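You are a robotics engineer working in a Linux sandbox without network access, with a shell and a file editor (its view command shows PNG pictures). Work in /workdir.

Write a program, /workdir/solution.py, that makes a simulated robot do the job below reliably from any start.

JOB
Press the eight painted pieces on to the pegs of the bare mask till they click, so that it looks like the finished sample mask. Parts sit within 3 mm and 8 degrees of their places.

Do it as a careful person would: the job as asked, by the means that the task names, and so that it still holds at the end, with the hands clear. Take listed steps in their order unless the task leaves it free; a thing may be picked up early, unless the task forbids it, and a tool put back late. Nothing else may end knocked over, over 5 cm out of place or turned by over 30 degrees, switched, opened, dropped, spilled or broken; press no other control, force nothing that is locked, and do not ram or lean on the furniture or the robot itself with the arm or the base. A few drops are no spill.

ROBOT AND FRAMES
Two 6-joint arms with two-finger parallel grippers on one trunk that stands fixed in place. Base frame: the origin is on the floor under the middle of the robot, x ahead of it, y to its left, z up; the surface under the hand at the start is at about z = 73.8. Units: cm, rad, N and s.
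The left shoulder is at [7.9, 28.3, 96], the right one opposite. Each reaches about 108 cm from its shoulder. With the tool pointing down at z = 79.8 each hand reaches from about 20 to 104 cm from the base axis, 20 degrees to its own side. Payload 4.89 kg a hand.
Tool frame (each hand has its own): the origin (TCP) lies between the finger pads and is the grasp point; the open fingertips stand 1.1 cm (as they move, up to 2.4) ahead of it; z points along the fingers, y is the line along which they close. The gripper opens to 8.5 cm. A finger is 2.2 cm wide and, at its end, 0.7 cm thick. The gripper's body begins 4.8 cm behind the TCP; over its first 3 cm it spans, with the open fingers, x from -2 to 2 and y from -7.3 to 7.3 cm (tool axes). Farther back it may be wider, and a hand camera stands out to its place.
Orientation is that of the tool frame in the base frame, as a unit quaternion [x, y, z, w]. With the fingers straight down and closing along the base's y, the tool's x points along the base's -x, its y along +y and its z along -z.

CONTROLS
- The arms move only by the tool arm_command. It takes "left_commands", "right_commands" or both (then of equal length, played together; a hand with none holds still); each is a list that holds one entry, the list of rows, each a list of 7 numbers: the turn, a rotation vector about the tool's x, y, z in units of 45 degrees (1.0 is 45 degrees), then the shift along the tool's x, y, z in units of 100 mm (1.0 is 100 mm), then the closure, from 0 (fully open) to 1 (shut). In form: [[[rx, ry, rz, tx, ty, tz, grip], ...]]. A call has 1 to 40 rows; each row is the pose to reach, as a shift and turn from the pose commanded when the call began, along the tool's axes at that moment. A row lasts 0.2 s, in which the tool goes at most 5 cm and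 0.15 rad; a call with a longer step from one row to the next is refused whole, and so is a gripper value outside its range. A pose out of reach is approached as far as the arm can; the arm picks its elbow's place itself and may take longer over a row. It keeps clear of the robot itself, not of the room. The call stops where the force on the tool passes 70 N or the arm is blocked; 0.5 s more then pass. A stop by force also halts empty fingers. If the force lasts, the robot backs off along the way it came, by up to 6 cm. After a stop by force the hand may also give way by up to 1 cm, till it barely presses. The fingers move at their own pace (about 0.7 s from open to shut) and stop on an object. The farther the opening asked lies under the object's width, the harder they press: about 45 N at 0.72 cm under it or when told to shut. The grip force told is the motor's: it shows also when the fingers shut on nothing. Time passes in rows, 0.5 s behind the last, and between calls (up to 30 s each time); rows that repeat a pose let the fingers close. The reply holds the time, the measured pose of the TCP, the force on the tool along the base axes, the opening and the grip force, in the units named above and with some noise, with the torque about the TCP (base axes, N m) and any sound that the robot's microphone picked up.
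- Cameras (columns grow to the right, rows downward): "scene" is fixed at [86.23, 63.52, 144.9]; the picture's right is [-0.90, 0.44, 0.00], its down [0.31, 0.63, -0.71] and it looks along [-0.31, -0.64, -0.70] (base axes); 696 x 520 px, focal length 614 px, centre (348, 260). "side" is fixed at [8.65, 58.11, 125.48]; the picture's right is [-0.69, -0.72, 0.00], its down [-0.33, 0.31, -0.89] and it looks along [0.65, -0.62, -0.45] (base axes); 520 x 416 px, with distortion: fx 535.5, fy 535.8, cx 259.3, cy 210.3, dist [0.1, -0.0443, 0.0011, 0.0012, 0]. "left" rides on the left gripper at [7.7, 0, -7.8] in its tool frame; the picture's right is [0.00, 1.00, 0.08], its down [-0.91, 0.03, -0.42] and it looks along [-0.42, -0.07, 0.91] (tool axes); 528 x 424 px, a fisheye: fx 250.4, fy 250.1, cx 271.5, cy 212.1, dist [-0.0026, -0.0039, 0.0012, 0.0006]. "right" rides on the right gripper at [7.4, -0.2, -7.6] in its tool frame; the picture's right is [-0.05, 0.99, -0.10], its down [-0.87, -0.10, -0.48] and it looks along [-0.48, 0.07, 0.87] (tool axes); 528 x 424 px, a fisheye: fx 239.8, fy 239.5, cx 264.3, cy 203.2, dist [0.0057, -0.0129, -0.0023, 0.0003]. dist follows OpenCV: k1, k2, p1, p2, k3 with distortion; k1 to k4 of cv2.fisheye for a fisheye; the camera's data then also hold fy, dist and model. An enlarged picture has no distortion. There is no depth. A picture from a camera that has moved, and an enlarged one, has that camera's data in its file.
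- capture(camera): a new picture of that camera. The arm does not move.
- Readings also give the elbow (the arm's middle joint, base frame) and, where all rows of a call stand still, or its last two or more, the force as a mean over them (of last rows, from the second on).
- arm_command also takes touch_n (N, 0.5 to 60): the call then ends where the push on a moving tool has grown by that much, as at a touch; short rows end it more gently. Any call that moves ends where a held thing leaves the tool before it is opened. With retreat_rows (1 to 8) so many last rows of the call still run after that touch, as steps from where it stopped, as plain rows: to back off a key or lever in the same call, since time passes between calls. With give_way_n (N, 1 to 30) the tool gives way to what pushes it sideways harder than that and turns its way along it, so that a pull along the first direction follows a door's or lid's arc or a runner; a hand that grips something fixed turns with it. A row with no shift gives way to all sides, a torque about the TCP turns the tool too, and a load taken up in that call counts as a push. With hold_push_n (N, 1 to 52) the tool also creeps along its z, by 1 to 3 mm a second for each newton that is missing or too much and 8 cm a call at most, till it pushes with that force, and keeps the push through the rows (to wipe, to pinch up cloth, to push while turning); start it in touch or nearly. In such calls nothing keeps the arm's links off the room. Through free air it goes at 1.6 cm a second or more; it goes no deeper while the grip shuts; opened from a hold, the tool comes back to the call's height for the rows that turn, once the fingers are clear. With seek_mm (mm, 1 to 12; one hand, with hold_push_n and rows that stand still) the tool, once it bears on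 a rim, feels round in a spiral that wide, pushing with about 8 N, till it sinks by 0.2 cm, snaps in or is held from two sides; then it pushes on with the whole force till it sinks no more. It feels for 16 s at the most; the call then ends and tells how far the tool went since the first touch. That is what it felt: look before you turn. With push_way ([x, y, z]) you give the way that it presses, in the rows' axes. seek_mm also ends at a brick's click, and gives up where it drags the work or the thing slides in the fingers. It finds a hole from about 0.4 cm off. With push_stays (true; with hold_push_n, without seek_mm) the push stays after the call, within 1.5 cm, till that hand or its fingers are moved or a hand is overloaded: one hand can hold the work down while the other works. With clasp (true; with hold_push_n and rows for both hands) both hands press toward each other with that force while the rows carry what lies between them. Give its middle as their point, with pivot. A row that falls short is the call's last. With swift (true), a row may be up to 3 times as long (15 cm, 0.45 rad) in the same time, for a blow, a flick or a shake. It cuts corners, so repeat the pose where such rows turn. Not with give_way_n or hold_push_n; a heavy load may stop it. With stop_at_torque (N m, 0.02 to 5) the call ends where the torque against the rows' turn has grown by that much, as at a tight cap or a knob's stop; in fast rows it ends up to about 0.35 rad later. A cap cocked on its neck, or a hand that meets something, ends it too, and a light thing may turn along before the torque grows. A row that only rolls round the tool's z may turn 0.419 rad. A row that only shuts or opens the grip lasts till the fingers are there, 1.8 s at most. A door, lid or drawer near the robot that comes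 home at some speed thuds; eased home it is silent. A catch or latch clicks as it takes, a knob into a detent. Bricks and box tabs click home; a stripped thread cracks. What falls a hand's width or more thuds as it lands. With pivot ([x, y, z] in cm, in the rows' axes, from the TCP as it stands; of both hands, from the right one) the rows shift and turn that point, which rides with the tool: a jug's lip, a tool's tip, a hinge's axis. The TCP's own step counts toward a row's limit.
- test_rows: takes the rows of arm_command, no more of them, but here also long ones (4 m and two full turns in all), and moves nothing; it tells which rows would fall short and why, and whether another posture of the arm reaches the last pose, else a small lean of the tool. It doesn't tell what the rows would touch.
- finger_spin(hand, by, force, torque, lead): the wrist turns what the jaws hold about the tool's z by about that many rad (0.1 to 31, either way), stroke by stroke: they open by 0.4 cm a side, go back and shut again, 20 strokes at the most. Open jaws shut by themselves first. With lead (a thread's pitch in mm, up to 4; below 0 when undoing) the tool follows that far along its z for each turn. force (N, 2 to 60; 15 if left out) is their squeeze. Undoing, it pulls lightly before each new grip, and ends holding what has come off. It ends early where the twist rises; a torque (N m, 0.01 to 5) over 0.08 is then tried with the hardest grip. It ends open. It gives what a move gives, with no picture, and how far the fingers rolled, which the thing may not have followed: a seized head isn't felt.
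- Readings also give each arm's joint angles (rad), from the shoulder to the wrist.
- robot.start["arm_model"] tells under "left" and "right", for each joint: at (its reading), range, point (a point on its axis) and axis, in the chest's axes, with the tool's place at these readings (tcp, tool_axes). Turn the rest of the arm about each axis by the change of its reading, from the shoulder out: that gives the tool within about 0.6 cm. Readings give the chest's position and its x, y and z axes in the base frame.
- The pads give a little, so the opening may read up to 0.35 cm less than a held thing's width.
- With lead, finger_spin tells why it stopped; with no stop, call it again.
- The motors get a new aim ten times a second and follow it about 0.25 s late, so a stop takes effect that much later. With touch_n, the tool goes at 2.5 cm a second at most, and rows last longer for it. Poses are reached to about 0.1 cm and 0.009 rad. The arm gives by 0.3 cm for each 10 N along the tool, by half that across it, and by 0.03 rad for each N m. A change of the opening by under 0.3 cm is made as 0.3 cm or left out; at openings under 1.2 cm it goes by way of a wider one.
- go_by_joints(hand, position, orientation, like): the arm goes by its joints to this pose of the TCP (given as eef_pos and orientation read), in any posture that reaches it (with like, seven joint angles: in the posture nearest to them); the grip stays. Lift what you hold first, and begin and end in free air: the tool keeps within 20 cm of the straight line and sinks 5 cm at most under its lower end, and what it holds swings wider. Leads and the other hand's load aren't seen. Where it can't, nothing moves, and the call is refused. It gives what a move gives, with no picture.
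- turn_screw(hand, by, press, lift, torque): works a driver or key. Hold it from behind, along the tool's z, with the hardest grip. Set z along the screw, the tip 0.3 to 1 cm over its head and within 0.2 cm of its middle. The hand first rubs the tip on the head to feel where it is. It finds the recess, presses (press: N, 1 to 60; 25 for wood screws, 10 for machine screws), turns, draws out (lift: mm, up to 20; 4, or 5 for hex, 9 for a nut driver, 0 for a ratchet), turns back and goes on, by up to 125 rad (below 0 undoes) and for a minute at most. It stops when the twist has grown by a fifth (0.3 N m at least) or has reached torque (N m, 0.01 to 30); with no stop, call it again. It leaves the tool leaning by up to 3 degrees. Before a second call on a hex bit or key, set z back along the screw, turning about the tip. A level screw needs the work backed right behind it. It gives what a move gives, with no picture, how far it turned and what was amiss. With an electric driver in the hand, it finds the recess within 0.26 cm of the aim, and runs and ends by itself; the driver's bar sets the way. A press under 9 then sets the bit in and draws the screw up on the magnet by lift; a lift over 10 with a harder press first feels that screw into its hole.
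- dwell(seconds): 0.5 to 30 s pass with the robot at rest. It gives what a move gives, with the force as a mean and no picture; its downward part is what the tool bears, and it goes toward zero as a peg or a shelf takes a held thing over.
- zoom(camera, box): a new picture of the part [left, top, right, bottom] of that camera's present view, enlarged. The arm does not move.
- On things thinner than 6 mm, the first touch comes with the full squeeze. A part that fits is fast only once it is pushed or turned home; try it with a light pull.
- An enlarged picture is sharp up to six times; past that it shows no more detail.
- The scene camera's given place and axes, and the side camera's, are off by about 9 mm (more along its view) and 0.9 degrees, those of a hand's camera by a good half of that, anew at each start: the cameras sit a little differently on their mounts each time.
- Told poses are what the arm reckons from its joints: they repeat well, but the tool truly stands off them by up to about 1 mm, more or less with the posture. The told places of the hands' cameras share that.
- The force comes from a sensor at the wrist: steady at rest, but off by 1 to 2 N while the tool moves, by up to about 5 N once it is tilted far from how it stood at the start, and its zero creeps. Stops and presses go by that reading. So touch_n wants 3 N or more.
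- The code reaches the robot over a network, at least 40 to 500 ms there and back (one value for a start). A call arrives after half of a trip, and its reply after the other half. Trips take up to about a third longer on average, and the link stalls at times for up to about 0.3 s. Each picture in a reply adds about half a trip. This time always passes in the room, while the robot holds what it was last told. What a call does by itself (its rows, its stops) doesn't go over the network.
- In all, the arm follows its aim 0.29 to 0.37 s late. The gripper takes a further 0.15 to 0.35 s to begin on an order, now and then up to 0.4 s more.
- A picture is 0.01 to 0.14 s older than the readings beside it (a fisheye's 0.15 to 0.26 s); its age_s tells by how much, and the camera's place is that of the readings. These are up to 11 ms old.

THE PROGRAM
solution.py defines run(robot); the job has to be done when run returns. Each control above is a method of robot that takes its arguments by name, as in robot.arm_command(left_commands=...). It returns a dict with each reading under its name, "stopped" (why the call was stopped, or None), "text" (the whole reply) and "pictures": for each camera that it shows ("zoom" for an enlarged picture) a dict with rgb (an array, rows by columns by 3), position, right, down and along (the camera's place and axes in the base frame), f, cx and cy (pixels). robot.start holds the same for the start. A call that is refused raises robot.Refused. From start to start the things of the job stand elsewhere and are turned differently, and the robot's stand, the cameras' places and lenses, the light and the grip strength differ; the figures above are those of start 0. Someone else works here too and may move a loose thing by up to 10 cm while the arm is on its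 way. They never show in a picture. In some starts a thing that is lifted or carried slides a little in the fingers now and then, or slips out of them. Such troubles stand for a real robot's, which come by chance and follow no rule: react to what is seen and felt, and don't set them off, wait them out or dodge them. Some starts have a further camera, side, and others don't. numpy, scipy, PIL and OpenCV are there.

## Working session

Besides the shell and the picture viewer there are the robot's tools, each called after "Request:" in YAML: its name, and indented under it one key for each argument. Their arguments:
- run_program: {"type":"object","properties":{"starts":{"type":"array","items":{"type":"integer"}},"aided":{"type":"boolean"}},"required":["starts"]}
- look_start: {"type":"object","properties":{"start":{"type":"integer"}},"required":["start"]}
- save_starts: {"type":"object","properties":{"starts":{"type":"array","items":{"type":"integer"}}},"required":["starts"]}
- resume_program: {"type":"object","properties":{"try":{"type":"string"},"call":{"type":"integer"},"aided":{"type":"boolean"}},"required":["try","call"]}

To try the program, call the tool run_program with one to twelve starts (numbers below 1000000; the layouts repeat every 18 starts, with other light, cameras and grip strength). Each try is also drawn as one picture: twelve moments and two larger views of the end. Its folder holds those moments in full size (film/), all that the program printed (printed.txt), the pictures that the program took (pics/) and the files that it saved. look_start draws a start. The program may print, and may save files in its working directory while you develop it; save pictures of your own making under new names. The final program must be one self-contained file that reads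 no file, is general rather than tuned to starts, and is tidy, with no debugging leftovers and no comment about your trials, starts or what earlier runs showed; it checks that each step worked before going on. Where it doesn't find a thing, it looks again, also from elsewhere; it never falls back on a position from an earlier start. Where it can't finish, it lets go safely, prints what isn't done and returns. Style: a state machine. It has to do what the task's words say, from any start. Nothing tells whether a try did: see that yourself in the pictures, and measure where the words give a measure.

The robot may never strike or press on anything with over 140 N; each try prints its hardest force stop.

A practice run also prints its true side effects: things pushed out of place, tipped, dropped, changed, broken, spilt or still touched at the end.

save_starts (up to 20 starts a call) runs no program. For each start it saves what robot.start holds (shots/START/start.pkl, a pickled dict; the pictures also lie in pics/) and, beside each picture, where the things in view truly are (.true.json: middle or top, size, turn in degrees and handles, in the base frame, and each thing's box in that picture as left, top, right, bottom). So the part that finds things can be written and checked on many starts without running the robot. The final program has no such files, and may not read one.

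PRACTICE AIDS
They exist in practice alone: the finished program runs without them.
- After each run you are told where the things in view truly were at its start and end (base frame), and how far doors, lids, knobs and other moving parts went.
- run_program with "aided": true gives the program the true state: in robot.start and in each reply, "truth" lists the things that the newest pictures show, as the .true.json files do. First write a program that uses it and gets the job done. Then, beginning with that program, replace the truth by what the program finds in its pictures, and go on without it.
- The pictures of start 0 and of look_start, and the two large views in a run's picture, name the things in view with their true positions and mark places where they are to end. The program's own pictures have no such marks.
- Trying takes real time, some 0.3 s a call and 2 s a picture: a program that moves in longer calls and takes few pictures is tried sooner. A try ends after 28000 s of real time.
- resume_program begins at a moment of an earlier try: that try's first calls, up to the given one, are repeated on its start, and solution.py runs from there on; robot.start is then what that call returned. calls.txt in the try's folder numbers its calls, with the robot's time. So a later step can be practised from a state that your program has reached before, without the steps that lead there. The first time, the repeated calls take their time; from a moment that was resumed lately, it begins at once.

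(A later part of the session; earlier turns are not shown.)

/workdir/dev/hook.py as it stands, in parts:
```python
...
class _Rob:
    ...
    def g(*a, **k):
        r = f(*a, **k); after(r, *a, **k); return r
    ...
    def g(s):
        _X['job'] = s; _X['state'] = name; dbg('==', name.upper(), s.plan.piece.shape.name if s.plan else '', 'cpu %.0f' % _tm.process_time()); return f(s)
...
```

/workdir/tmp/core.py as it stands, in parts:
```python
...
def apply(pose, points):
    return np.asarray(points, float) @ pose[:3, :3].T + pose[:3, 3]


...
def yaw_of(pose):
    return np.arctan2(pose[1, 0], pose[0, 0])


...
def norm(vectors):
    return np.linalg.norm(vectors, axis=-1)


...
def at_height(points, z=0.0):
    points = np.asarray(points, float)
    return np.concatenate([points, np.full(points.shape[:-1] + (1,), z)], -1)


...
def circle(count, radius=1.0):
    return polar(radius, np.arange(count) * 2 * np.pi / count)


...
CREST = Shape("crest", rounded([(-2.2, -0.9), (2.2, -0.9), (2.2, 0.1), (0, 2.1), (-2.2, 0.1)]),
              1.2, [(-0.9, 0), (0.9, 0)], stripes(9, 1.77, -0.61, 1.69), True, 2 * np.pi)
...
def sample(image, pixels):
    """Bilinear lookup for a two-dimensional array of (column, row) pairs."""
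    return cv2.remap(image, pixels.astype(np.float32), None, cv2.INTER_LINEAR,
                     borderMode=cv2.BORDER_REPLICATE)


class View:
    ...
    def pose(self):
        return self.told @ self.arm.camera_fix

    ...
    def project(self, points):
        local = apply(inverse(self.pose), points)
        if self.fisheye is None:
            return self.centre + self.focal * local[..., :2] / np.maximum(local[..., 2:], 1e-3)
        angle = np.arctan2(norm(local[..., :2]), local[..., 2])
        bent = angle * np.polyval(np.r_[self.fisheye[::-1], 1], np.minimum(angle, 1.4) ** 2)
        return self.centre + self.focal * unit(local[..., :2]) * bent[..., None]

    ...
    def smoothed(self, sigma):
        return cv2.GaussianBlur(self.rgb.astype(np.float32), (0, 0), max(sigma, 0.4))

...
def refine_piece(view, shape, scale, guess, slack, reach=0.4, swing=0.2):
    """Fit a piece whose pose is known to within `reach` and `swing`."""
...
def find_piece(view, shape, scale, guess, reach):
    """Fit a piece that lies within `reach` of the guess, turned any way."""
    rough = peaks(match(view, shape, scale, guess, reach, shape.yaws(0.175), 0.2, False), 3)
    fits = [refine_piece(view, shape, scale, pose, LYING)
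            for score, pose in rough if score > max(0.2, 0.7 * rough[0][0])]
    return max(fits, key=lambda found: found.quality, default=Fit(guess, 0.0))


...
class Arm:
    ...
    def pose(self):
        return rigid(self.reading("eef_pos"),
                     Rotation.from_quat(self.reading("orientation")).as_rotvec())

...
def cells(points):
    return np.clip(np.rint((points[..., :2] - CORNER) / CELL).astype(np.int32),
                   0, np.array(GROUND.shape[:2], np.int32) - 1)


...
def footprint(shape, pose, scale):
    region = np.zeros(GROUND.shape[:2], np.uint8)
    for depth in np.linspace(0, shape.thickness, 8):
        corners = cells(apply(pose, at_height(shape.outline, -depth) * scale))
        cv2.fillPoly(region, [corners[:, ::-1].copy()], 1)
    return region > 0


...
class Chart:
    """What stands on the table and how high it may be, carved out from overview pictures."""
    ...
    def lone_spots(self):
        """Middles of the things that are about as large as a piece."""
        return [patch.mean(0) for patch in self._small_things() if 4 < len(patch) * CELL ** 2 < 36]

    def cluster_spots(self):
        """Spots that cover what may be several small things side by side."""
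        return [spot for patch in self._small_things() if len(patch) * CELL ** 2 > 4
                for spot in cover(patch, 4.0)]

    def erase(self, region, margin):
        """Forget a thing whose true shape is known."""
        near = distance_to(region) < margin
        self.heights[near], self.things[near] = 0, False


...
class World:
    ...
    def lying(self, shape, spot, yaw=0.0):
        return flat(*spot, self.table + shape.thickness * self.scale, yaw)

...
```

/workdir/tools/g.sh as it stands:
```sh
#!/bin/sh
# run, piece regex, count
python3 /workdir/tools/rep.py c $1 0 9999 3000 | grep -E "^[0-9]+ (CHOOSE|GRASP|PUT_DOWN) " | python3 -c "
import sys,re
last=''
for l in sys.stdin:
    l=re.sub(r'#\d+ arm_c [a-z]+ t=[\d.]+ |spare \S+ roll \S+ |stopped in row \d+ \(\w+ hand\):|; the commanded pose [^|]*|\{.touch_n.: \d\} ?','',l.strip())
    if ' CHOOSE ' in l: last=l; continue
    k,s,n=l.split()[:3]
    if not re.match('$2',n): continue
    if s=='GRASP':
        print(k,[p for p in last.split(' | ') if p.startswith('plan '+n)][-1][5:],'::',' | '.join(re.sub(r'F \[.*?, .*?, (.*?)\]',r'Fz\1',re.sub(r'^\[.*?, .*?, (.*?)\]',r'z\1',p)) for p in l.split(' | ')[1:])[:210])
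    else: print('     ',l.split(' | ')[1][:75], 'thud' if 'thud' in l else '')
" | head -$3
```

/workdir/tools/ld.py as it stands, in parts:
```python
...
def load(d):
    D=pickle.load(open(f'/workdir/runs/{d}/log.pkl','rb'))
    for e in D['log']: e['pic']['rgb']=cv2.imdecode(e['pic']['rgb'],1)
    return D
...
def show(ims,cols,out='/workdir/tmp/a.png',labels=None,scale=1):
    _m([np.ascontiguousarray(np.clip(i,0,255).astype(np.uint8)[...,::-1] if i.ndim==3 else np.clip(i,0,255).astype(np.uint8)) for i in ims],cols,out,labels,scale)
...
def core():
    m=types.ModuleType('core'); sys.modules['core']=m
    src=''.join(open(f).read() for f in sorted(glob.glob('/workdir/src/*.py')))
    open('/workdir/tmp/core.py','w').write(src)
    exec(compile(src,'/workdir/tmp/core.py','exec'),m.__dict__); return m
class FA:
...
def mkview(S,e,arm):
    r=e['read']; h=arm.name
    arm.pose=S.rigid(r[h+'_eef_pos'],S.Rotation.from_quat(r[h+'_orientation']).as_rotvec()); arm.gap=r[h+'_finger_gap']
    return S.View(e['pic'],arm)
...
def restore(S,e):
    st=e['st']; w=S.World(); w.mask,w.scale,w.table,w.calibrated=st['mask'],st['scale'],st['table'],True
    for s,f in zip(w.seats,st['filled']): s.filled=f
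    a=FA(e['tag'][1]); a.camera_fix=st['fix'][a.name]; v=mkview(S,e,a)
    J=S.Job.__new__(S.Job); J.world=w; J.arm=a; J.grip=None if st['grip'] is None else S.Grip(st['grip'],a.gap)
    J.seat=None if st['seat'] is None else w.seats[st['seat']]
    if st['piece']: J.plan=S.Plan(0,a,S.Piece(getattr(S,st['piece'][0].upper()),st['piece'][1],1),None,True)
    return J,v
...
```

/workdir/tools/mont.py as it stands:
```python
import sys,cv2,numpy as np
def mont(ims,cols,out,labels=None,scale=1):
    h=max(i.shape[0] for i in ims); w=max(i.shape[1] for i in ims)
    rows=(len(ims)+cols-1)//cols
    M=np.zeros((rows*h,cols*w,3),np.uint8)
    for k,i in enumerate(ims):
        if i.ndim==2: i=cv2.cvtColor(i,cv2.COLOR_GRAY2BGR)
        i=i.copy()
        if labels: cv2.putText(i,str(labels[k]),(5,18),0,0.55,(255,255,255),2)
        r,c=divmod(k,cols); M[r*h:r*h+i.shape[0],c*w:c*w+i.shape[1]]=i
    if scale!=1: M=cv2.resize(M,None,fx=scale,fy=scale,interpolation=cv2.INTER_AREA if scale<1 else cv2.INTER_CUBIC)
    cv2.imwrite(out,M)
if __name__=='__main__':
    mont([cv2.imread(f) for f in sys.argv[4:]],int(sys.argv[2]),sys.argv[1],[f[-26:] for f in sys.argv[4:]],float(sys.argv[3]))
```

Request:
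run_program:
  starts: [57,75,93,111,44,62,41,30]

```text
start 57: the program ran to its end; ended at 227 s after 105 calls; force stops 0; side effects: none; picture: runs/025_start57/film.png
truly, at the start (base frame, cm): bare mask middle [72.9, 17.4, 75.7], turned -86.0 degrees; mask nose middle [91.7, 17.1, 75.2], turned -173.0 degrees; mask eye middle [68.0, -9.6, 74.8], turned 40.0 degrees; mask eye middle [76.9, 42.4, 74.8], turned 133.0 degrees; mask brow middle [86.1, 47.2, 74.8], turned 117.0 degrees; mask mouth middle [83.4, -4.9, 74.8], turned 115.0 degrees; mask ear middle [65.6, 44.0, 74.8], turned -41.0 degrees; mask ear middle [78.1, 3.7, 74.8], turned 72.0 degrees; mask crest middle [102.7, 0.6, 74.8], turned -111.0 degrees; green tag middle [79.2, -29.6, 76.0], turned 58.0 degrees; red tag middle [86.3, -18.3, 76.0], turned 58.0 degrees
truly, at the end (base frame, cm): bare mask middle [72.9, 17.4, 75.7], turned -86.0 degrees; mask nose middle [91.7, 17.1, 75.2], turned -173.0 degrees; mask eye middle [68.0, -9.6, 74.8], turned 40.0 degrees; mask eye middle [76.9, 42.4, 74.8], turned 133.0 degrees; mask brow middle [86.1, 47.2, 74.8], turned 117.0 degrees; mask mouth middle [83.4, -4.9, 74.8], turned 115.0 degrees; mask ear middle [65.6, 44.0, 74.8], turned -41.0 degrees; mask ear middle [78.1, 3.7, 74.8], turned 72.0 degrees; mask crest middle [83.2, 18.2, 76.6], turned -85.0 degrees

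start 75: the program ran to its end; ended at 270 s after 118 calls; force stops 0; side effects: none; picture: runs/025_start75/film.png
truly, at the start (base frame, cm): bare mask middle [72.9, 17.4, 75.7], turned -86.0 degrees; mask nose middle [91.7, 17.1, 75.2], turned -173.0 degrees; mask eye middle [68.0, -9.6, 74.8], turned 40.0 degrees; mask eye middle [76.9, 42.4, 74.8], turned 133.0 degrees; mask brow middle [86.1, 47.2, 74.8], turned 117.0 degrees; mask mouth middle [83.4, -4.9, 74.8], turned 115.0 degrees; mask ear middle [65.6, 44.0, 74.8], turned -41.0 degrees; mask ear middle [78.1, 3.7, 74.8], turned 72.0 degrees; mask crest middle [102.7, 0.6, 74.8], turned -111.0 degrees
truly, at the end (base frame, cm): bare mask middle [72.9, 17.3, 75.7], turned -86.0 degrees; mask nose middle [91.7, 17.1, 75.2], turned -173.0 degrees; mask eye middle [68.0, -9.6, 74.8], turned 40.0 degrees; mask eye middle [76.9, 42.4, 74.8], turned 133.0 degrees; mask brow middle [86.1, 47.2, 74.8], turned 117.0 degrees; mask mouth middle [83.4, -4.9, 74.8], turned 115.0 degrees; mask ear middle [65.6, 44.0, 74.8], turned -41.0 degrees; mask ear middle [78.1, 3.7, 74.8], turned 72.0 degrees; mask crest middle [83.2, 18.1, 76.6], turned -85.0 degrees

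start 93: the program ran to its end; ended at 271 s after 120 calls; force stops 0; side effects: none; picture: runs/025_start93/film.png
truly, at the start (base frame, cm): bare mask middle [72.9, 17.4, 75.7], turned -86.0 degrees; mask nose middle [91.7, 17.1, 75.2], turned -173.0 degrees; mask eye middle [68.0, -9.6, 74.8], turned 40.0 degrees; mask eye middle [76.9, 42.4, 74.8], turned 133.0 degrees; mask brow middle [86.1, 47.2, 74.8], turned 117.0 degrees; mask mouth middle [83.4, -4.9, 74.8], turned 115.0 degrees; mask ear middle [65.6, 44.0, 74.8], turned -41.0 degrees; mask ear middle [78.1, 3.7, 74.8], turned 72.0 degrees; mask crest middle [102.7, 0.6, 74.8], turned -111.0 degrees; green tag middle [79.2, -29.6, 76.0], turned 58.0 degrees; red tag middle [86.3, -18.3, 76.0], turned 58.0 degrees
truly, at the end (base frame, cm): bare mask middle [72.9, 17.3, 75.7], turned -86.0 degrees; mask nose middle [91.7, 17.1, 75.2], turned -173.0 degrees; mask eye middle [68.0, -9.6, 74.8], turned 40.0 degrees; mask eye middle [76.9, 42.4, 74.8], turned 133.0 degrees; mask brow middle [86.1, 47.2, 74.8], turned 117.0 degrees; mask mouth middle [83.4, -4.9, 74.8], turned 115.0 degrees; mask ear middle [65.6, 44.0, 74.8], turned -41.0 degrees; mask ear middle [78.1, 3.7, 74.8], turned 72.0 degrees; mask crest middle [83.2, 18.1, 76.6], turned -85.0 degrees

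start 111: the program ran to its end; ended at 203 s after 104 calls; force stops 0; side effects: none; picture: runs/025_start111/film.png
truly, at the start (base frame, cm): bare mask middle [72.9, 17.4, 75.7], turned -86.0 degrees; mask nose middle [91.7, 17.1, 75.2], turned -173.0 degrees; mask eye middle [68.0, -9.6, 74.8], turned 40.0 degrees; mask eye middle [76.9, 42.4, 74.8], turned 133.0 degrees; mask brow middle [86.1, 47.2, 74.8], turned 117.0 degrees; mask mouth middle [83.4, -4.9, 74.8], turned 115.0 degrees; mask ear middle [65.6, 44.0, 74.8], turned -41.0 degrees; mask ear middle [78.1, 3.7, 74.8], turned 72.0 degrees; mask crest middle [102.7, 0.6, 74.8], turned -111.0 degrees
truly, at the end (base frame, cm): bare mask middle [72.9, 17.4, 75.7], turned -86.0 degrees; mask nose middle [91.7, 17.1, 75.2], turned -173.0 degrees; mask eye middle [68.0, -9.6, 74.8], turned 40.0 degrees; mask eye middle [76.9, 42.4, 74.8], turned 133.0 degrees; mask brow middle [86.1, 47.2, 74.8], turned 117.0 degrees; mask mouth middle [83.4, -4.9, 74.8], turned 115.0 degrees; mask ear middle [65.6, 44.0, 74.8], turned -41.0 degrees; mask ear middle [78.1, 3.7, 74.8], turned 72.0 degrees; mask crest middle [102.7, 0.6, 74.8], turned -111.0 degrees

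start 44: the program ran to its end; ended at 212 s after 90 calls; force stops 0; side effects: none; picture: runs/025_start44/film.png
truly, at the start (base frame, cm): bare mask middle [65.9, 1.0, 74.5], turned 102.0 degrees; mask nose middle [90.2, -6.9, 74.0], turned -57.0 degrees; mask eye middle [88.5, -16.5, 73.7], turned 169.0 degrees; mask eye middle [105.7, 14.4, 73.7], turned 90.0 degrees; mask brow middle [82.3, -7.8, 73.7], turned -100.0 degrees; mask mouth middle [76.5, 20.4, 73.7], turned 119.0 degrees; mask ear middle [88.6, 9.6, 73.7], turned -45.0 degrees; mask ear middle [72.0, -22.1, 73.7], turned -128.0 degrees; mask crest middle [56.1, -23.3, 73.7], turned 35.0 degrees; glue bottle middle [84.0, -37.6, 81.8], turned -67.0 degrees; red tag middle [71.6, -49.8, 74.9], turned 1.0 degrees; green tag middle [57.9, -50.1, 74.9], turned 1.0 degrees; drying board middle [64.9, -54.2, 74.0], turned -89.0 degrees; blue tag middle [71.9, -58.4, 74.9], turned -179.0 degrees; brown paint bottle middle [83.0, 38.5, 78.0], turned -151.0 degrees; orange tag middle [58.1, -58.7, 74.9], turned 1.0 degrees
truly, at the end (base frame, cm): bare mask middle [65.9, 1.0, 74.5], turned 102.0 degrees; mask nose middle [90.2, -6.9, 74.0], turned -57.0 degrees; mask eye middle [88.5, -16.5, 73.7], turned 169.0 degrees; mask eye middle [63.0, 4.6, 75.5], turned -121.0 degrees; mask brow middle [82.3, -7.8, 73.7], turned -100.0 degrees; mask mouth middle [76.5, 20.4, 73.7], turned 119.0 degrees; mask ear middle [88.6, 9.6, 73.7], turned -45.0 degrees; mask ear middle [72.0, -22.1, 73.7], turned -128.0 degrees; mask crest middle [56.1, -23.3, 73.7], turned 35.0 degrees; green tag middle [57.9, -50.1, 74.9], turned 1.0 degrees; orange tag middle [58.1, -58.7, 74.9], turned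 1.0 degrees; drying board middle [64.9, -54.2, 74.0], turned -89.0 degrees; ink cube middle [62.2, 61.2, 74.0], turned -161.0 degrees

start 62: the program ran to its end; ended at 201 s after 85 calls; force stops 0; side effects: none; picture: runs/025_start62/film.png
truly, at the start (base frame, cm): bare mask middle [65.9, 1.0, 74.5], turned 102.0 degrees; mask nose middle [90.2, -6.9, 74.0], turned -57.0 degrees; mask eye middle [88.5, -16.4, 73.7], turned 169.0 degrees; mask eye middle [105.7, 14.4, 73.7], turned 90.0 degrees; mask brow middle [82.3, -7.8, 73.7], turned -100.0 degrees; mask mouth middle [76.5, 20.4, 73.7], turned 119.0 degrees; mask ear middle [88.6, 9.6, 73.7], turned -45.0 degrees; mask ear middle [72.0, -22.1, 73.7], turned -128.0 degrees; mask crest middle [56.1, -23.3, 73.7], turned 35.0 degrees; glue bottle middle [84.0, -37.6, 81.8], turned -67.0 degrees; red tag middle [71.6, -49.8, 74.9], turned 1.0 degrees; green tag middle [57.9, -50.1, 74.9], turned 1.0 degrees; brown paint bottle middle [83.0, 38.6, 78.0], turned -151.0 degrees; drying board middle [64.9, -54.2, 74.0], turned -89.0 degrees; blue tag middle [71.9, -58.4, 74.9], turned -179.0 degrees; orange tag middle [58.1, -58.7, 74.9], turned 1.0 degrees
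truly, at the end (base frame, cm): bare mask middle [65.9, 1.1, 74.5], turned 102.0 degrees; mask nose middle [90.2, -6.9, 74.0], turned -57.0 degrees; mask eye middle [88.5, -16.4, 73.7], turned 169.0 degrees; mask eye middle [62.9, 4.6, 75.5], turned -107.0 degrees; mask brow middle [82.3, -7.8, 73.7], turned -100.0 degrees; mask mouth middle [76.5, 20.4, 73.7], turned 119.0 degrees; mask ear middle [88.6, 9.6, 73.7], turned -45.0 degrees; mask ear middle [72.0, -22.1, 73.7], turned -128.0 degrees; mask crest middle [56.1, -23.3, 73.7], turned 35.0 degrees; green tag middle [57.9, -50.1, 74.9], turned 1.0 degrees; orange tag middle [58.1, -58.7, 74.9], turned 1.0 degrees; drying board middle [64.9, -54.2, 74.0], turned -89.0 degrees; ink cube middle [62.2, 61.2, 74.0], turned -161.0 degrees

start 41: the program ran to its end; ended at 140 s after 67 calls; force stops 0; side effects: none; picture: runs/025_start41/film.png
truly, at the start (base frame, cm): bare mask middle [76.8, -1.1, 74.9], turned -85.0 degrees; mask nose middle [69.6, -23.3, 74.4], turned -144.0 degrees; mask eye middle [85.7, -23.5, 74.1], turned -60.0 degrees; mask eye middle [57.8, 24.2, 74.1], turned 78.0 degrees; mask brow middle [98.6, 22.5, 74.1], turned -25.0 degrees; mask mouth middle [92.2, 14.1, 74.1], turned 178.0 degrees; mask ear middle [76.0, 31.0, 74.1], turned -140.0 degrees; mask ear middle [80.9, -30.5, 74.1], turned 178.0 degrees; mask crest middle [58.4, -29.7, 74.1], turned 4.0 degrees; brown paint bottle middle [71.7, 21.1, 78.5], turned -5.0 degrees; green tag middle [67.1, -38.6, 75.5], turned -18.0 degrees; orange tag middle [64.4, -46.9, 75.5], turned -18.0 degrees; drying board middle [72.4, -44.9, 74.5], turned -108.0 degrees; red tag middle [80.3, -42.9, 75.5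], turned -18.0 degrees; blue tag middle [77.6, -51.2, 75.5], turned 162.0 degrees
truly, at the end (base frame, cm):

start 30: the program ran to its end; ended at 147 s after 65 calls; force stops 0; side effects: none; picture: runs/025_start30/film.png
truly, at the start (base frame, cm): bare mask middle [60.9, 9.9, 74.9], turned 107.0 degrees; mask nose middle [74.0, -5.4, 74.4], turned 46.0 degrees; mask eye middle [97.1, -11.6, 74.1], turned -177.0 degrees; mask eye middle [84.2, 12.9, 74.1], turned -42.0 degrees; mask brow middle [43.0, 39.8, 74.1], turned -22.0 degrees; mask mouth middle [76.4, 32.6, 74.1], turned 28.0 degrees; mask ear middle [72.8, -12.9, 74.1], turned -98.0 degrees; mask ear middle [67.7, -19.5, 74.1], turned -94.0 degrees; mask crest middle [80.1, -0.1, 74.1], turned 70.0 degrees; green tag middle [65.2, -28.4, 75.2], turned 5.0 degrees; orange tag middle [65.9, -36.6, 75.2], turned 5.0 degrees; drying board middle [72.1, -32.0, 74.3], turned -85.0 degrees; red tag middle [78.3, -27.4, 75.2], turned 5.0 degrees; blue tag middle [78.9, -35.6, 75.2], turned -175.0 degrees; brown paint bottle middle [90.8, -23.4, 78.4], turned 98.0 degrees; thumb nut middle [66.6, -46.6, 74.1], turned -122.0 degrees
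truly, at the end (base frame, cm): bare mask middle [60.9, 9.9, 74.9], turned 107.0 degrees; mask nose middle [74.0, -5.4, 74.4], turned 46.0 degrees; mask eye middle [97.1, -11.6, 74.1], turned -177.0 degrees; mask eye middle [84.2, 12.9, 74.1], turned -42.0 degrees; mask brow middle [43.0, 39.8, 74.1], turned -22.0 degrees; mask mouth middle [76.4, 32.6, 74.1], turned 28.0 degrees; mask ear middle [72.8, -12.9, 74.1], turned -98.0 degrees; mask ear middle [67.7, -19.5, 74.1], turned -94.0 degrees; mask crest middle [80.1, -0.1, 74.1], turned 70.0 degrees; orange tag middle [65.9, -36.6, 75.2], turned 5.0 degrees; thumb nut middle [66.6, -46.6, 74.1], turned -122.0 degrees; green tag middle [65.2, -28.4, 75.2], turned 5.0 degrees
```

```bash
cd /workdir && python3 tools/rep.py s 25; for s in 57 75 93 111; do tools/g.sh 25_$s crest 4; done; tools/g.sh 25_44 eye 4; tools/g.sh 25_62 eye 4; python3 tools/rep.py c 25_111 4 14 700
```

```text
025_start41 SmKf . [('0.948', '73.444', '0.086')] snap  ['15'] 
025_start111 SmKf . [('1.05', '74.231', '0.143')] snap  ['24'] 
025_start62 SmKf EY:+ . [('1.057', '73.088', '0.075')] snap 12 ['18'] 
025_start44 SmKf EY:+ . [('1.057', '73.037', '0.091')] snap 39 ['19'] 
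025_start30 SmKf . [('1.0', '73.427', '0.076')] snap  ['15'] 
025_start57 SmKf CR:gD CR:+ . [('1.051', '74.109', '0.079')] snap 22 ['22'] 
025_start75 SmKf CR:gD CR:+ . [('1.05', '74.209', '0.061')] snap 22 ['24'] 
025_start93 SmKf CR:gD CR:+ . [('1.051', '74.123', '0.099')] snap 22 ['25'] 
6 crest [102.3 0.8] cost 5.531 right w 3.739 lean 0.9 DETOUR :: z76.61 Fz0.5 gap 5.32 0.1 | z76.63 Fz0.7 gap 3.65 85.8 | z81.61 Fz0.3 gap 3.65 85.6
      release [69.7 -0.5 76.9] lean 0.8 tilt 0.101 drop 0.0 crowd [0.] 
11 crest [70.1 -0.9] cost 0.103 left w 3.056 lean 0.0 direct :: z76.7 Fz0.1 gap 4.64 0.1 | z76.71 Fz0.4 gap 3.0 90.5 | z81.65 Fz-0.6 gap 3.0 90.5
6 crest [102. 0.9] cost 3.952 right w 3.736 lean 0.9 DETOUR :: z76.64 Fz3.1 gap 5.32 0.0 | z76.66 Fz3.3 gap 3.64 30.1 | z81.67 Fz2.5 gap 3.64 29.8
      release [69.7 -0.5 76.9] lean 0.8 tilt 0.099 drop 0.0 crowd [0.] 
11 crest [70.2 -1.] cost 0.107 left w 3.053 lean 0.0 direct :: z76.77 Fz0.1 gap 4.64 0.0 | z76.77 Fz2.1 gap 3.0 29.7 | z81.73 Fz-0.4 gap 3.0 29.4
6 crest [101.9 0.8] cost 3.947 right w 3.741 lean 0.9 DETOUR :: z76.58 Fz0.1 gap 5.33 0.1 | z76.6 Fz0.2 gap 3.63 55.0 | z81.59 Fz-0.2 gap 3.63 55.9
      release [69.7 -0.5 76.8] lean 0.8 tilt 0.102 drop 0.0 crowd [0.] 
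11 crest [70.2 -1.] cost 0.103 left w 3.057 lean 0.0 direct :: z76.71 Fz0.6 gap 4.62 0.0 | z76.72 Fz0.9 gap 3.0 56.8 | z81.69 Fz0.1 gap 3.0 56.7
6 eye [105.7 14.4] cost 2.575 left w 3.376 lean 0.8 direct :: z75.61 Fz3.4 gap 5.05 0.0 | z75.6 Fz3.5 gap 3.33 22.6 | z80.63 Fz3.2 gap 3.33 23.0
6 eye [105.7 14.4] cost 2.567 left w 3.375 lean 0.8 direct :: z75.74 Fz-0.2 gap 5.05 0.0 | z75.75 Fz-0.4 gap 3.31 59.1 | z80.73 Fz-0.9 gap 3.31 59.3
4 FIND_FALLEN | #91 arm_c right t=180.4 [41.99, -45.95, 110.29] F [0.3, 0.1, 0.2] gap 8.51 0.1 | #92 arm_c left t=184.4 [71.08, 18.29, 110.29] F [-0.6, 0.1, 0.1] gap 8.51 0.0 | #93 zoom left [142, 14, 373, 217] pic50 | findmask q 0.783 [72.93 17.28 75.99] [-0.1 -0.2 -85.7] | #94 arm_c left t=187.0 [71.25, 18.38, 110.18] F [-0.6, 0.1, 0.3] gap 8.51 0.0 | #95 zoom left [173, 15, 338, 189] pic51 | #96 arm_c left t=189.0 [78.23, 18.32, 110.21] F [-0.8, 0.9, 0.1] gap 8.51 0.0 | #97 zoom left [154, 11, 331, 161] pic52 | #98 arm_c left t=191.6 [71.27, 25.36, 110.28] F [-0.3, -0.3, 0.3] gap 8.51 0.1 | #99 zoom left [144, 36, 305, 200] pic53 | #100 arm_c left t=194.3 [64.27, 18.4, 110.15] F [1.2, 0.1, 
5 CHOOSE | plan eye [68. -9.7] cost 0.057 left w 3.355 lean 0.0 spare 11.97 roll -0.004 direct | plan mouth [83.4 -4.9] cost 0.226 left w 2.721 lean 0.0 spare 2.04 roll 0.739 direct | plan ear [78.1 3.6] cost 0.176 left w 2.31 lean 0.0 spare 10.933 roll -0.016 direct | plan nose [91.7 17.] cost 0.129 left w 6.931 lean 0.0 spare 3.311 roll -0.253 direct | plan eye [77. 42.3] cost 0.057 left w 3.355 lean 0.0 spare 21.807 roll -0.067 direct | plan ear [65.6 44.] cost 0.108 left w 2.31 lean 0.0 spare 33.344 roll -0.585 direct | plan brow [86.2 47.2] cost 0.196 left w 1.718 lean 0.0 spare 12.778 roll 1.324 direct
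6 FINISH | #104 arm_c left t=203.4 [42.03, 46.05, 110.36] F [-0.3, -0.2, -0.2] gap 8.51 0.0 | cpu 24.122
```

```bash
cd /workdir && python3 tools/rep.py n 25_111 3 3 3000 | sed 's/|/\n/g' | cut -c1-100 | head -40; cat > dev/t_ch.py <<'E'
import sys,time; sys.path.insert(0,'/workdir/tools')
from ld import *
S=core(); ims=[]
for d in sys.argv[1:]:
    D=load(d); L=D['log']; e=[x for x in L if x['state']=='find_pieces'][0]; J,_=restore(S,e); w=J.world
    fa={h:FA(h) for h in('left','right')}
    for h in fa: fa[h].camera_fix=e['st']['fix'][h]
    V=[mkview(S,x,fa[x['tag'][1]]) for x in L if x['state']=='survey'][:8]
    w.chart=c=S.Chart(V,w.table); c.erase(S.footprint(S.MASK,w.mask,w.scale),2.)
    im=np.dstack([c.things*255,c.wide*255,c.things*0]).astype(np.uint8)
    for s in c.lone_spots(): cv2.circle(im,tuple(S.cells(s)[::-1].tolist()),10,(255,255,255))
    for s in c.cluster_spots(): cv2.circle(im,tuple(S.cells(s)[::-1].tolist()),16,(0,155,255))
    ims+= [im,S.sample(V[2].rgb if hasattr(V[2],'rgb') else V[2].smoothed(.5),V[2].project(S.at_height(S.GROUND,w.table)))]
show(ims,2)
E
python3 dev/t_ch.py 025_start111 025_start93
```

```text
3 FIND_PIECES 
 find eye q 0.928 [67.98 -9.66 75.42] [-0. 0. -0.] 
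 find mouth q 0.895 [83.39 -4.94 75.44] [0. 0. 115.] 
 find ear q 0.948 [78.1 3.57 75.43] [0. -0. 162.3] 
 find nose q 0.91 [91.71 16.96 76.07] [0. 0. -83.1] 
 find eye q 0.795 [76.97 42.31 75.45] [0. 0. 0.] 
 find ear q 0.914 [65.6 43.98 75.43] [-0. 0. 48.4] 
 find brow q 0.755 [86.17 47.17 75.42] [0. 0. 117.3]
```

View /workdir/tmp/a.png

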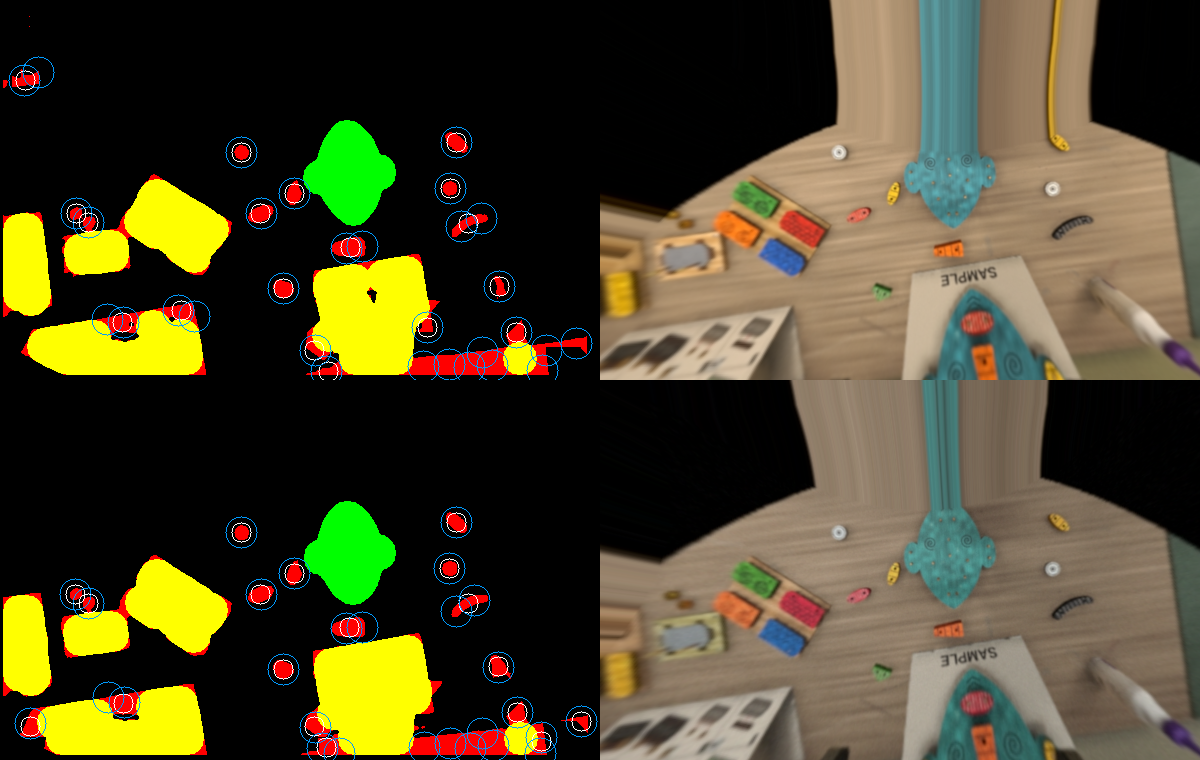

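```bash
cd /workdir && sed -n 24,278p src/30_vision.py
```

```text
def sample(image, pixels):
    """Bilinear lookup for a two-dimensional array of (column, row) pairs."""
    return cv2.remap(image, pixels.astype(np.float32), None, cv2.INTER_LINEAR,
                     borderMode=cv2.BORDER_REPLICATE)


class View:
    """A picture from a hand camera, with the state of that hand when it was taken."""

    def __init__(self, picture, arm):
        self.arm, self.tool, self.gap = arm, arm.pose, arm.gap
        self.rgb = np.asarray(picture["rgb"])
        self.size = np.array(self.rgb.shape[1::-1])
        self.focal = np.array([picture["f"], picture.get("fy", picture["f"])])
        self.centre = np.array([picture["cx"], picture["cy"]]) - 0.5
        self.fisheye = picture["dist"] if picture.get("model") == "fisheye" else None
        axes = np.array([picture["right"], picture["down"], picture["along"]]).T
        self.told = rigid(picture["position"], Rotation.from_matrix(axes).as_rotvec())

    @property
    def pose(self):
        return self.told @ self.arm.camera_fix

    @property
    def origin(self):
        return self.pose[:3, 3]

    def project(self, points):
        local = apply(inverse(self.pose), points)
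        if self.fisheye is None:
            return self.centre + self.focal * local[..., :2] / np.maximum(local[..., 2:], 1e-3)
        angle = np.arctan2(norm(local[..., :2]), local[..., 2])
        bent = angle * np.polyval(np.r_[self.fisheye[::-1], 1], np.minimum(angle, 1.4) ** 2)
        return self.centre + self.focal * unit(local[..., :2]) * bent[..., None]

    def shows(self, points, margin=0.08):
        """Which points are in the picture and not hidden by the hand."""
        pixels = self.project(points)
        seen = ((pixels > 3) & (pixels < self.size - 4)).all(-1)
        if self.fisheye is not None:
            seen &= norm(pixels - self.centre) < 0.47 * self.size[0]
        camera = apply(inverse(self.tool), self.origin)
        pace = 1 / (apply(inverse(self.tool), points[seen]) - camera + 1e-9).T
        hidden = np.zeros(pace.shape[1], bool)
        for low, high in finger_boxes(self.gap) + [PALM_BOX]:
            a = (np.array(low) - margin - camera)[:, None] * pace
            b = (np.array(high) + margin - camera)[:, None] * pace
            enter, leave = np.minimum(a, b).max(0), np.maximum(a, b).min(0)
            hidden |= (enter < leave) & (enter < 1) & (leave > 0)
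        seen[seen] = ~hidden
        return seen

    def behind(self, points, corners):
        """Which points are covered by a solid with these corners."""
        hull = cv2.convexHull(self.project(corners).astype(np.float32))
        return np.array([cv2.pointPolygonTest(hull, tuple(pixel), True) > -2
                         for pixel in self.project(points).tolist()], bool)

    def resolution(self, point):
        """Pixels per cm near a point."""
        return self.focal[0] / norm(point - self.origin)

    def smoothed(self, sigma):
        return cv2.GaussianBlur(self.rgb.astype(np.float32), (0, 0), max(sigma, 0.4))

    def channels(self, sigma):
        red, green, blue = cv2.split(self.smoothed(sigma))
        total = red + green + blue + 15
        return total, (2 * red - green - blue) / total


def contrast(image, seen, centres, groups):
    """For each centre, the share of the colour variance that the probe groups explain."""
    weighted = np.dstack([image * seen[..., None], (image ** 2).sum(-1) * seen, seen])
    table = weighted.reshape(-1, 5).astype(np.float32)
    stride = np.array([image.shape[1], 1])
    scores = []
    for offsets in zip(*groups):
        sums = np.array([table.take((probes @ stride)[:, None] + centres @ stride, 0,
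                                    mode="clip").sum(0) for probes in offsets], float)
        total = sums.sum(0)
        common = (total[:, :3] ** 2).sum(1) / (total[:, 4] + 1e-6)
        between = ((sums[..., :3] ** 2).sum(-1) / (sums[..., 4] + 1e-6)).sum(0) - common
        count = sum(len(probes) for probes in offsets)
        scores.append(between / (total[:, 3] - common + 0.003 * count)
                      * np.minimum(1, total[:, 4] / (0.6 * count)))
    return np.array(scores)


def match(view, shape, scale, guess, reach, yaws, step, painted):
    """Search the plane of `guess` for a shape, by its outline or also by its paint.

    Gives (score, pose) of the best place for each of the yaws.
    """
    camera = apply(inverse(guess), view.origin) / scale
    wall = camera[:2] * shape.thickness / (abs(camera[2]) + shape.thickness)
    wall *= min(1, 3 / (norm(wall) + 1e-9))
    axis = span(reach + shape.radius + norm(wall) + 0.6 + 2 * step, step)
    points = apply(guess, at_height(grid(axis, axis)) * scale)
    smooth = view.smoothed(0.6 * step * view.resolution(guess[:3, 3]))
    image = np.log(sample(smooth, view.project(points)) + 12)
    image -= (0.3 if painted else 0.6) * image.mean(-1, keepdims=True)
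    if shape is MASK:  # whatever may lie on it, all that counts is whether a spot is teal
        image = np.clip(image[..., :1] - image, -0.4, -0.1)
    rim = shape.rim + wall * (shape.rim_normals @ wall > 0)[:, None]
    around = np.vstack([rim + shape.rim_normals * (0.1 + k * step) for k in (1, 2)])
    parts = (shape.plain, shape.paint, shape.bores, around[::2]) if painted else (
        shape.body[::2], around)
    turns = [flat(0, 0, yaw=yaw)[:2, :2].T / step for yaw in yaws]
    groups = [[np.rint(part @ turn).astype(int) for turn in turns] for part in parts]
    shifts = grid(*[span(reach, step)] * 2).reshape(-1, 2)
    scores = contrast(image - image.mean((0, 1)), view.shows(points),
                      np.rint(shifts / step).astype(int) + len(axis) // 2, groups)
    return [(row.max(), guess @ flat(*shifts[row.argmax()] * scale, yaw=yaw))
            for row, yaw in zip(scores, yaws)]


def peaks(matches, count):
    """The best matches that beat their neighbours in yaw."""
    scores = np.array([score for score, _ in matches])
    tops = np.flatnonzero((scores >= np.roll(scores, 1)) & (scores >= np.roll(scores, -1)))
    return [matches[k] for k in tops[np.argsort(-scores[tops])][:count]]


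def find_edges(view, images, edges, pose, scale, reach):
    """Look along each edge's normal. Gives the pixels found, the normals there in
    cm per pixel, and whether a clear edge was there."""
    points = apply(pose, edges.points * scale)
    pixels = view.project(points)
    normals = edges.normals @ pose[:3, :3].T
    along = view.project(points + 0.01 * np.cross(pose[:3, 2], normals)) - pixels
    across = unit(along[:, ::-1] * (1, -1))
    gain = ((view.project(points + 0.01 * normals) - pixels) * across).sum(1) / 0.01
    stride = across * gain[:, None] * reach / 8
    line = pixels[:, None] + stride[:, None] * np.arange(-10, 11)[:, None]
    bright = sample(images[BRIGHTNESS], line)
    profile = np.where(edges.channels[:, None] == WARMTH, sample(images[WARMTH], line),
                       bright / bright.mean(1, keepdims=True))
    slope = ndimage.gaussian_filter1d(profile, 1.0, axis=1, order=1, mode="nearest")
    best = (slope[:, 2:-2] * (1 - 0.3 * np.linspace(-1, 1, 17) ** 2)).argmax(1) + 2
    before, peak, after = (slope[np.arange(len(best)), best + k] for k in (-1, 0, 1))
    offset = best - 10 + np.clip((after - before) / (4 * peak - 2 * (before + after) + 1e-9), -1, 1)
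    rise = peak * np.hypot(2.5, 3.5 / (norm(stride) + 1e-3))
    clear = (rise > 0.14) & (peak >= before) & (peak >= after)
    return pixels + stride * offset[:, None], across / (gain[:, None] + 1e-9), clear


# How far a fit may stray from its guess: shift x, y, z and turn about x, y, z.
LYING = (2, 2, 0.1, 0.002, 0.002, 0.5)
HELD = (2, 2, 0.3, 0.03, 0.1, 0.5)
FALLEN = (2, 2, 0.15, 0.15, 0.15, 0.5)
UNSCALED = (9, 9, 9, 0.03, 0.03, 0.5)

# Bounds for the quality of a fit.
PIECE_SEEN, PIECE_GLIMPSED, PIECE_GONE = 0.65, 0.5, 0.3
MASK_SEEN, MASK_GLIMPSED = 0.45, 0.35


@dataclass
class Fit:
    pose: np.ndarray
    quality: float  # share of the visible edges that were found where they belong
    edges: Edges = None  # those edges, with their pixels and normals in the picture
    pixels: np.ndarray = None
    normals: np.ndarray = None


def fit(view, edges, scale, guess, slack, reaches=(0.18, 0.12, 0.08)):
    """Adjust a pose till the edges lie on those of the picture."""
    pose, change = guess, np.zeros(6)
    stiffness = np.diag(1 / np.square(slack))
    resolution = view.resolution(guess[:3, 3])
    for reach in reaches:
        reach = max(reach, 2 / resolution)
        shown = edges[view.shows(apply(pose, edges.points * scale))]
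        if len(shown.points) < 25:
            return Fit(guess, 0.0)
        images = view.channels(max(0.7, 0.015 * resolution))
        pixels, normals, clear = find_edges(view, images, shown, pose, scale, reach)

        def misses(x):
            points = apply(guess @ rigid(x[:3], x[3:]), shown.points * scale)
            return ((view.project(points) - pixels) * normals).sum(1)

        miss = misses(change)
        slopes = np.stack([(misses(change + 1e-4 * axis) - miss) / 1e-4 for axis in np.eye(6)], 1)
        for softness in (1, 0.5, 0.3, 0.2, 0.2):
            weight = clear / (1 + (miss / (softness * reach)) ** 2) ** 2 / 0.03 ** 2
            change = change - np.linalg.solve((slopes.T * weight) @ slopes + stiffness,
                                              (slopes.T * weight) @ miss + stiffness @ change)
            miss = misses(change)
        pose = guess @ rigid(change[:3], change[3:])
    good = clear & (np.abs(miss) < 0.02 + 0.8 / resolution)
    return Fit(pose, good.sum() / max(len(good), 70), shown[good], pixels[good], normals[good])


def refine_piece(view, shape, scale, guess, slack, reach=0.4, swing=0.2):
    """Fit a piece whose pose is known to within `reach` and `swing`."""
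    yaws = span(swing, 0.13 / shape.radius) if shape.period else np.zeros(1)
    pose = peaks(match(view, shape, scale, guess, reach, yaws, 0.06, True), 1)[0][1]
    found = fit(view, shape.marks, scale, pose, slack[:5] + (slack[5] if shape.period else 1e-4,))
    if shape is NOSE:  # its holes fit both ways round; only the outline tells which is right
        (ahead, _), (about, pose) = match(view, shape, scale, found.pose, 0, (0, np.pi), 0.06, True)
        if about > ahead:
            return fit(view, shape.marks, scale, pose, slack)
    return found


def find_piece(view, shape, scale, guess, reach):
    """Fit a piece that lies within `reach` of the guess, turned any way."""
    rough = peaks(match(view, shape, scale, guess, reach, shape.yaws(0.175), 0.2, False), 3)
    fits = [refine_piece(view, shape, scale, pose, LYING)
            for score, pose in rough if score > max(0.2, 0.7 * rough[0][0])]
    return max(fits, key=lambda found: found.quality, default=Fit(guess, 0.0))


def mask_edges(view, pose, scale, pegs):
    camera = apply(inverse(pose), view.origin) / scale
    return rim_edges(camera) + MASK.marks + peg_edges(pegs, camera)


def find_mask(view, scale, guess, pegs, reach, slack):
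    """Fit a mask that lies within `reach` of the guess, turned any way."""
    rough = peaks(match(view, MASK, scale, guess, reach, MASK.yaws(0.1), 0.5, False), 1)[0][1]
    fits = []
    for pose in (rough, rough @ flat(0, 0, yaw=np.pi)):
        rim = rim_edges(apply(inverse(pose), view.origin) / scale)
        pose = fit(view, rim, scale, pose, slack, (2.0, 1.0, 0.5)).pose
        fits.append(fit(view, mask_edges(view, pose, scale, pegs), scale, pose, slack,
                        (0.4, 0.25, 0.12, 0.1)))
    return max(fits, key=lambda found: found.quality)


def calibrate(sightings):
    """From (view, fit) pairs of the resting mask, correct the places of the hand cameras.

    Gives the mask's pose, the kit's scale, the corrections by arm and the largest misfit.
    """
    arms = list(dict.fromkeys(view.arm for view, _ in sightings))
    first = sightings[0][1].pose
    probes = at_height(circle(6) * (8, 10))

    def misses(x):
        out = [x[5:] / np.tile([0.5, 0.5, 1.0, 0.015, 0.015, 0.015], len(arms)) * 0.03]
        truth = apply(flat(*x[:4]), probes * x[4])
        for view, found in sightings:
            fix = x[5 + 6 * arms.index(view.arm):][:6]
            seen = apply(inverse(view.pose) @ found.pose, probes) * x[4]
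            out.append((apply(view.told @ rigid(fix[:3], fix[3:]), seen) - truth).ravel())
        return np.concatenate(out)

    solved = least_squares(misses, np.r_[first[:3, 3], yaw_of(first), 1, np.zeros(6 * len(arms))])
    x = solved.x
    fixes = {arm: rigid(*x[5 + 6 * k:][:6].reshape(2, 3)) for k, arm in enumerate(arms)}
    return flat(*x[:4]), x[4], fixes, np.abs(solved.fun[6 * len(arms):]).max()
```

```bash
cd /workdir && cat > dev/t_cr.py <<'E'
import sys,time; sys.path.insert(0,'/workdir/tools')
from ld import *
S=core(); ims=[]
for d in sys.argv[1:]:
    D=load(d); L=D['log']
    for e in L:
        if e['state']!='find_pieces': continue
        J,v=restore(S,e); w=J.world; T=w.lying(S.CREST,(102,.85),np.radians(-110.7))
        if np.linalg.norm(v.project(T[:3,3])-v.size/2)>60: continue
        f=S.find_piece(v,S.CREST,w.scale,w.lying(S.CREST,(102.2,.8)),2.5); g=S.refine_piece(v,S.CREST,w.scale,T,S.LYING,.8)
        print(d,v.origin,f.quality,f.pose[:2,3],np.degrees(S.yaw_of(f.pose)),'|',g.quality,g.pose[:2,3],np.degrees(S.yaw_of(g.pose)))
        im=e['pic']['rgb'].copy(); cv2.polylines(im,[v.project(S.apply(f.pose,S.at_height(S.CREST.outline*w.scale))).astype(np.int32)],True,(255,0,0))
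        c=v.project(T[:3,3]).astype(int); ims.append(cv2.resize(im[max(c[1]-110,0):c[1]+110,c[0]-110:c[0]+110],(400,400)))
show(ims,4)
E
python3 dev/t_cr.py 025_start111 025_start93 025_start57
```

```text
025_start111 [ 77.662  10.908 116.152] 0.5688073394495413 [101.87    0.741] -110.7839380860374 | 0.7522935779816514 [102.168   0.627] -110.78007355949451
025_start111 [ 77.744  11.067 116.411] 0.5642201834862385 [101.901   0.737] -110.9119102347518 | 0.7614678899082569 [102.182   0.629] -110.77387771005915
025_start93 [ 78.045  11.091 116.343] 0.5596330275229358 [101.936   0.81 ] -110.87070635975785 | 0.8027522935779816 [102.237   0.698] -110.75803295879334
025_start93 [ 77.986  11.05  116.633] 0.5458715596330275 [101.96   0.77] -110.59834896730521 | 0.7981651376146789 [102.263   0.657] -110.6582618845873
025_start57 [ 77.638  11.087 116.162] 0.5963302752293578 [101.975   0.884] -110.71660992052979 | 0.8669724770642202 [102.277   0.77 ] -110.64881335934207
```

View /workdir/tmp/a.png

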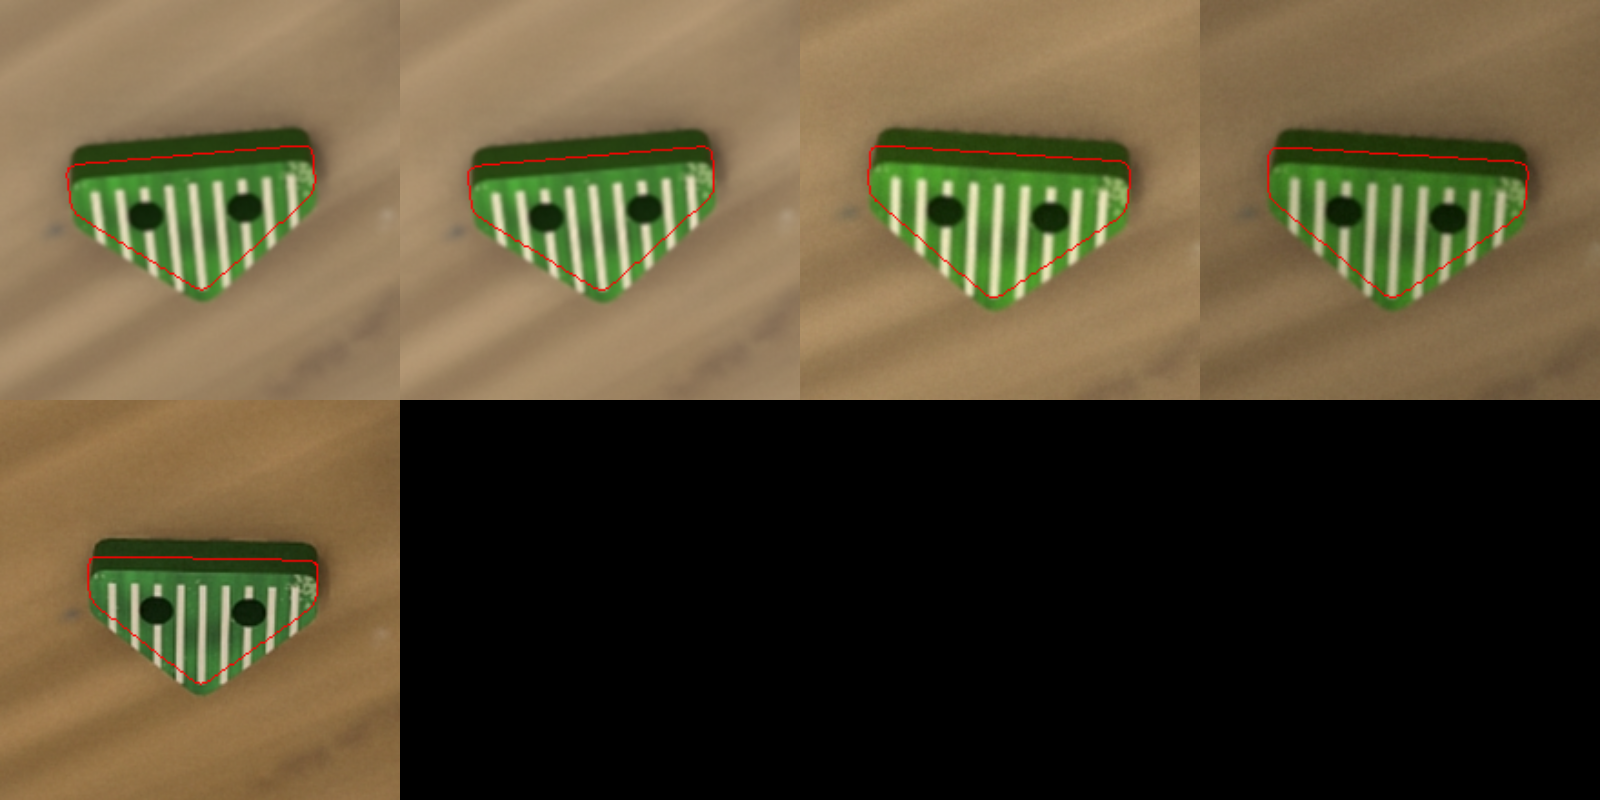

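```bash
cd /workdir && ls dev; nproc; ls shots/3/pics; python3 -c "
import json;d=json.load(open('shots/3/pics/'+sorted(__import__('os').listdir('shots/3/pics'))[2]));print(str(d)[:600])"
```

```text
ba0.py
ba1.py
collect.py
exp1.py
exp2.py
exp3.py
exp4.py
exp5.py
hook.py
mm.py
pm0.py
t_bias.py
t_cal.py
t_ch.py
t_chart.py
t_cr.py
t_far.py
t_far2.py
t_ground.py
t_loose.py
t_model.py
t_nose.py
t_plan.py
t_rim.py
t_stereo.py
t_stray.py
t_sym.py
t_why.py
2
000_left.json
000_left.png
000_left.true.json
000_right.json
000_right.png
000_right.true.json
000_scene.json
000_scene.png
000_scene.true.json
000_side.json
000_side.png
000_side.true.json
{'time_s': 0.0, 'things': [{'name': 'bare mask', 'centre': [72.9, 17.4, 75.7], 'size': [22.0, 26.8, 2.9], 'yaw': -86.0, 'tilt': 0, 'foot_top_z': [74.2, 77.1], 'box': [79, 147, 166, 271]}, {'name': 'mask nose', 'centre': [91.7, 17.1, 75.2], 'size': [3.2, 6.9, 1.9], 'yaw': -173.0, 'tilt': 0, 'foot_top_z': [74.2, 76.1]}, {'name': 'mask eye', 'centre': [68.0, -9.6, 74.8], 'size': [3.4, 3.4, 1.3], 'yaw': 40.0, 'tilt': 0, 'foot_top_z': [74.2, 75.5], 'box': [33, 190, 44, 205]}, {'name': 'mask eye', 'centre': [76.9, 42.4, 74.8], 'size': [3.4, 3.4, 1.3], 'yaw': 133.0, 'tilt': 0, 'foot_top_z': [74.2, 75
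```

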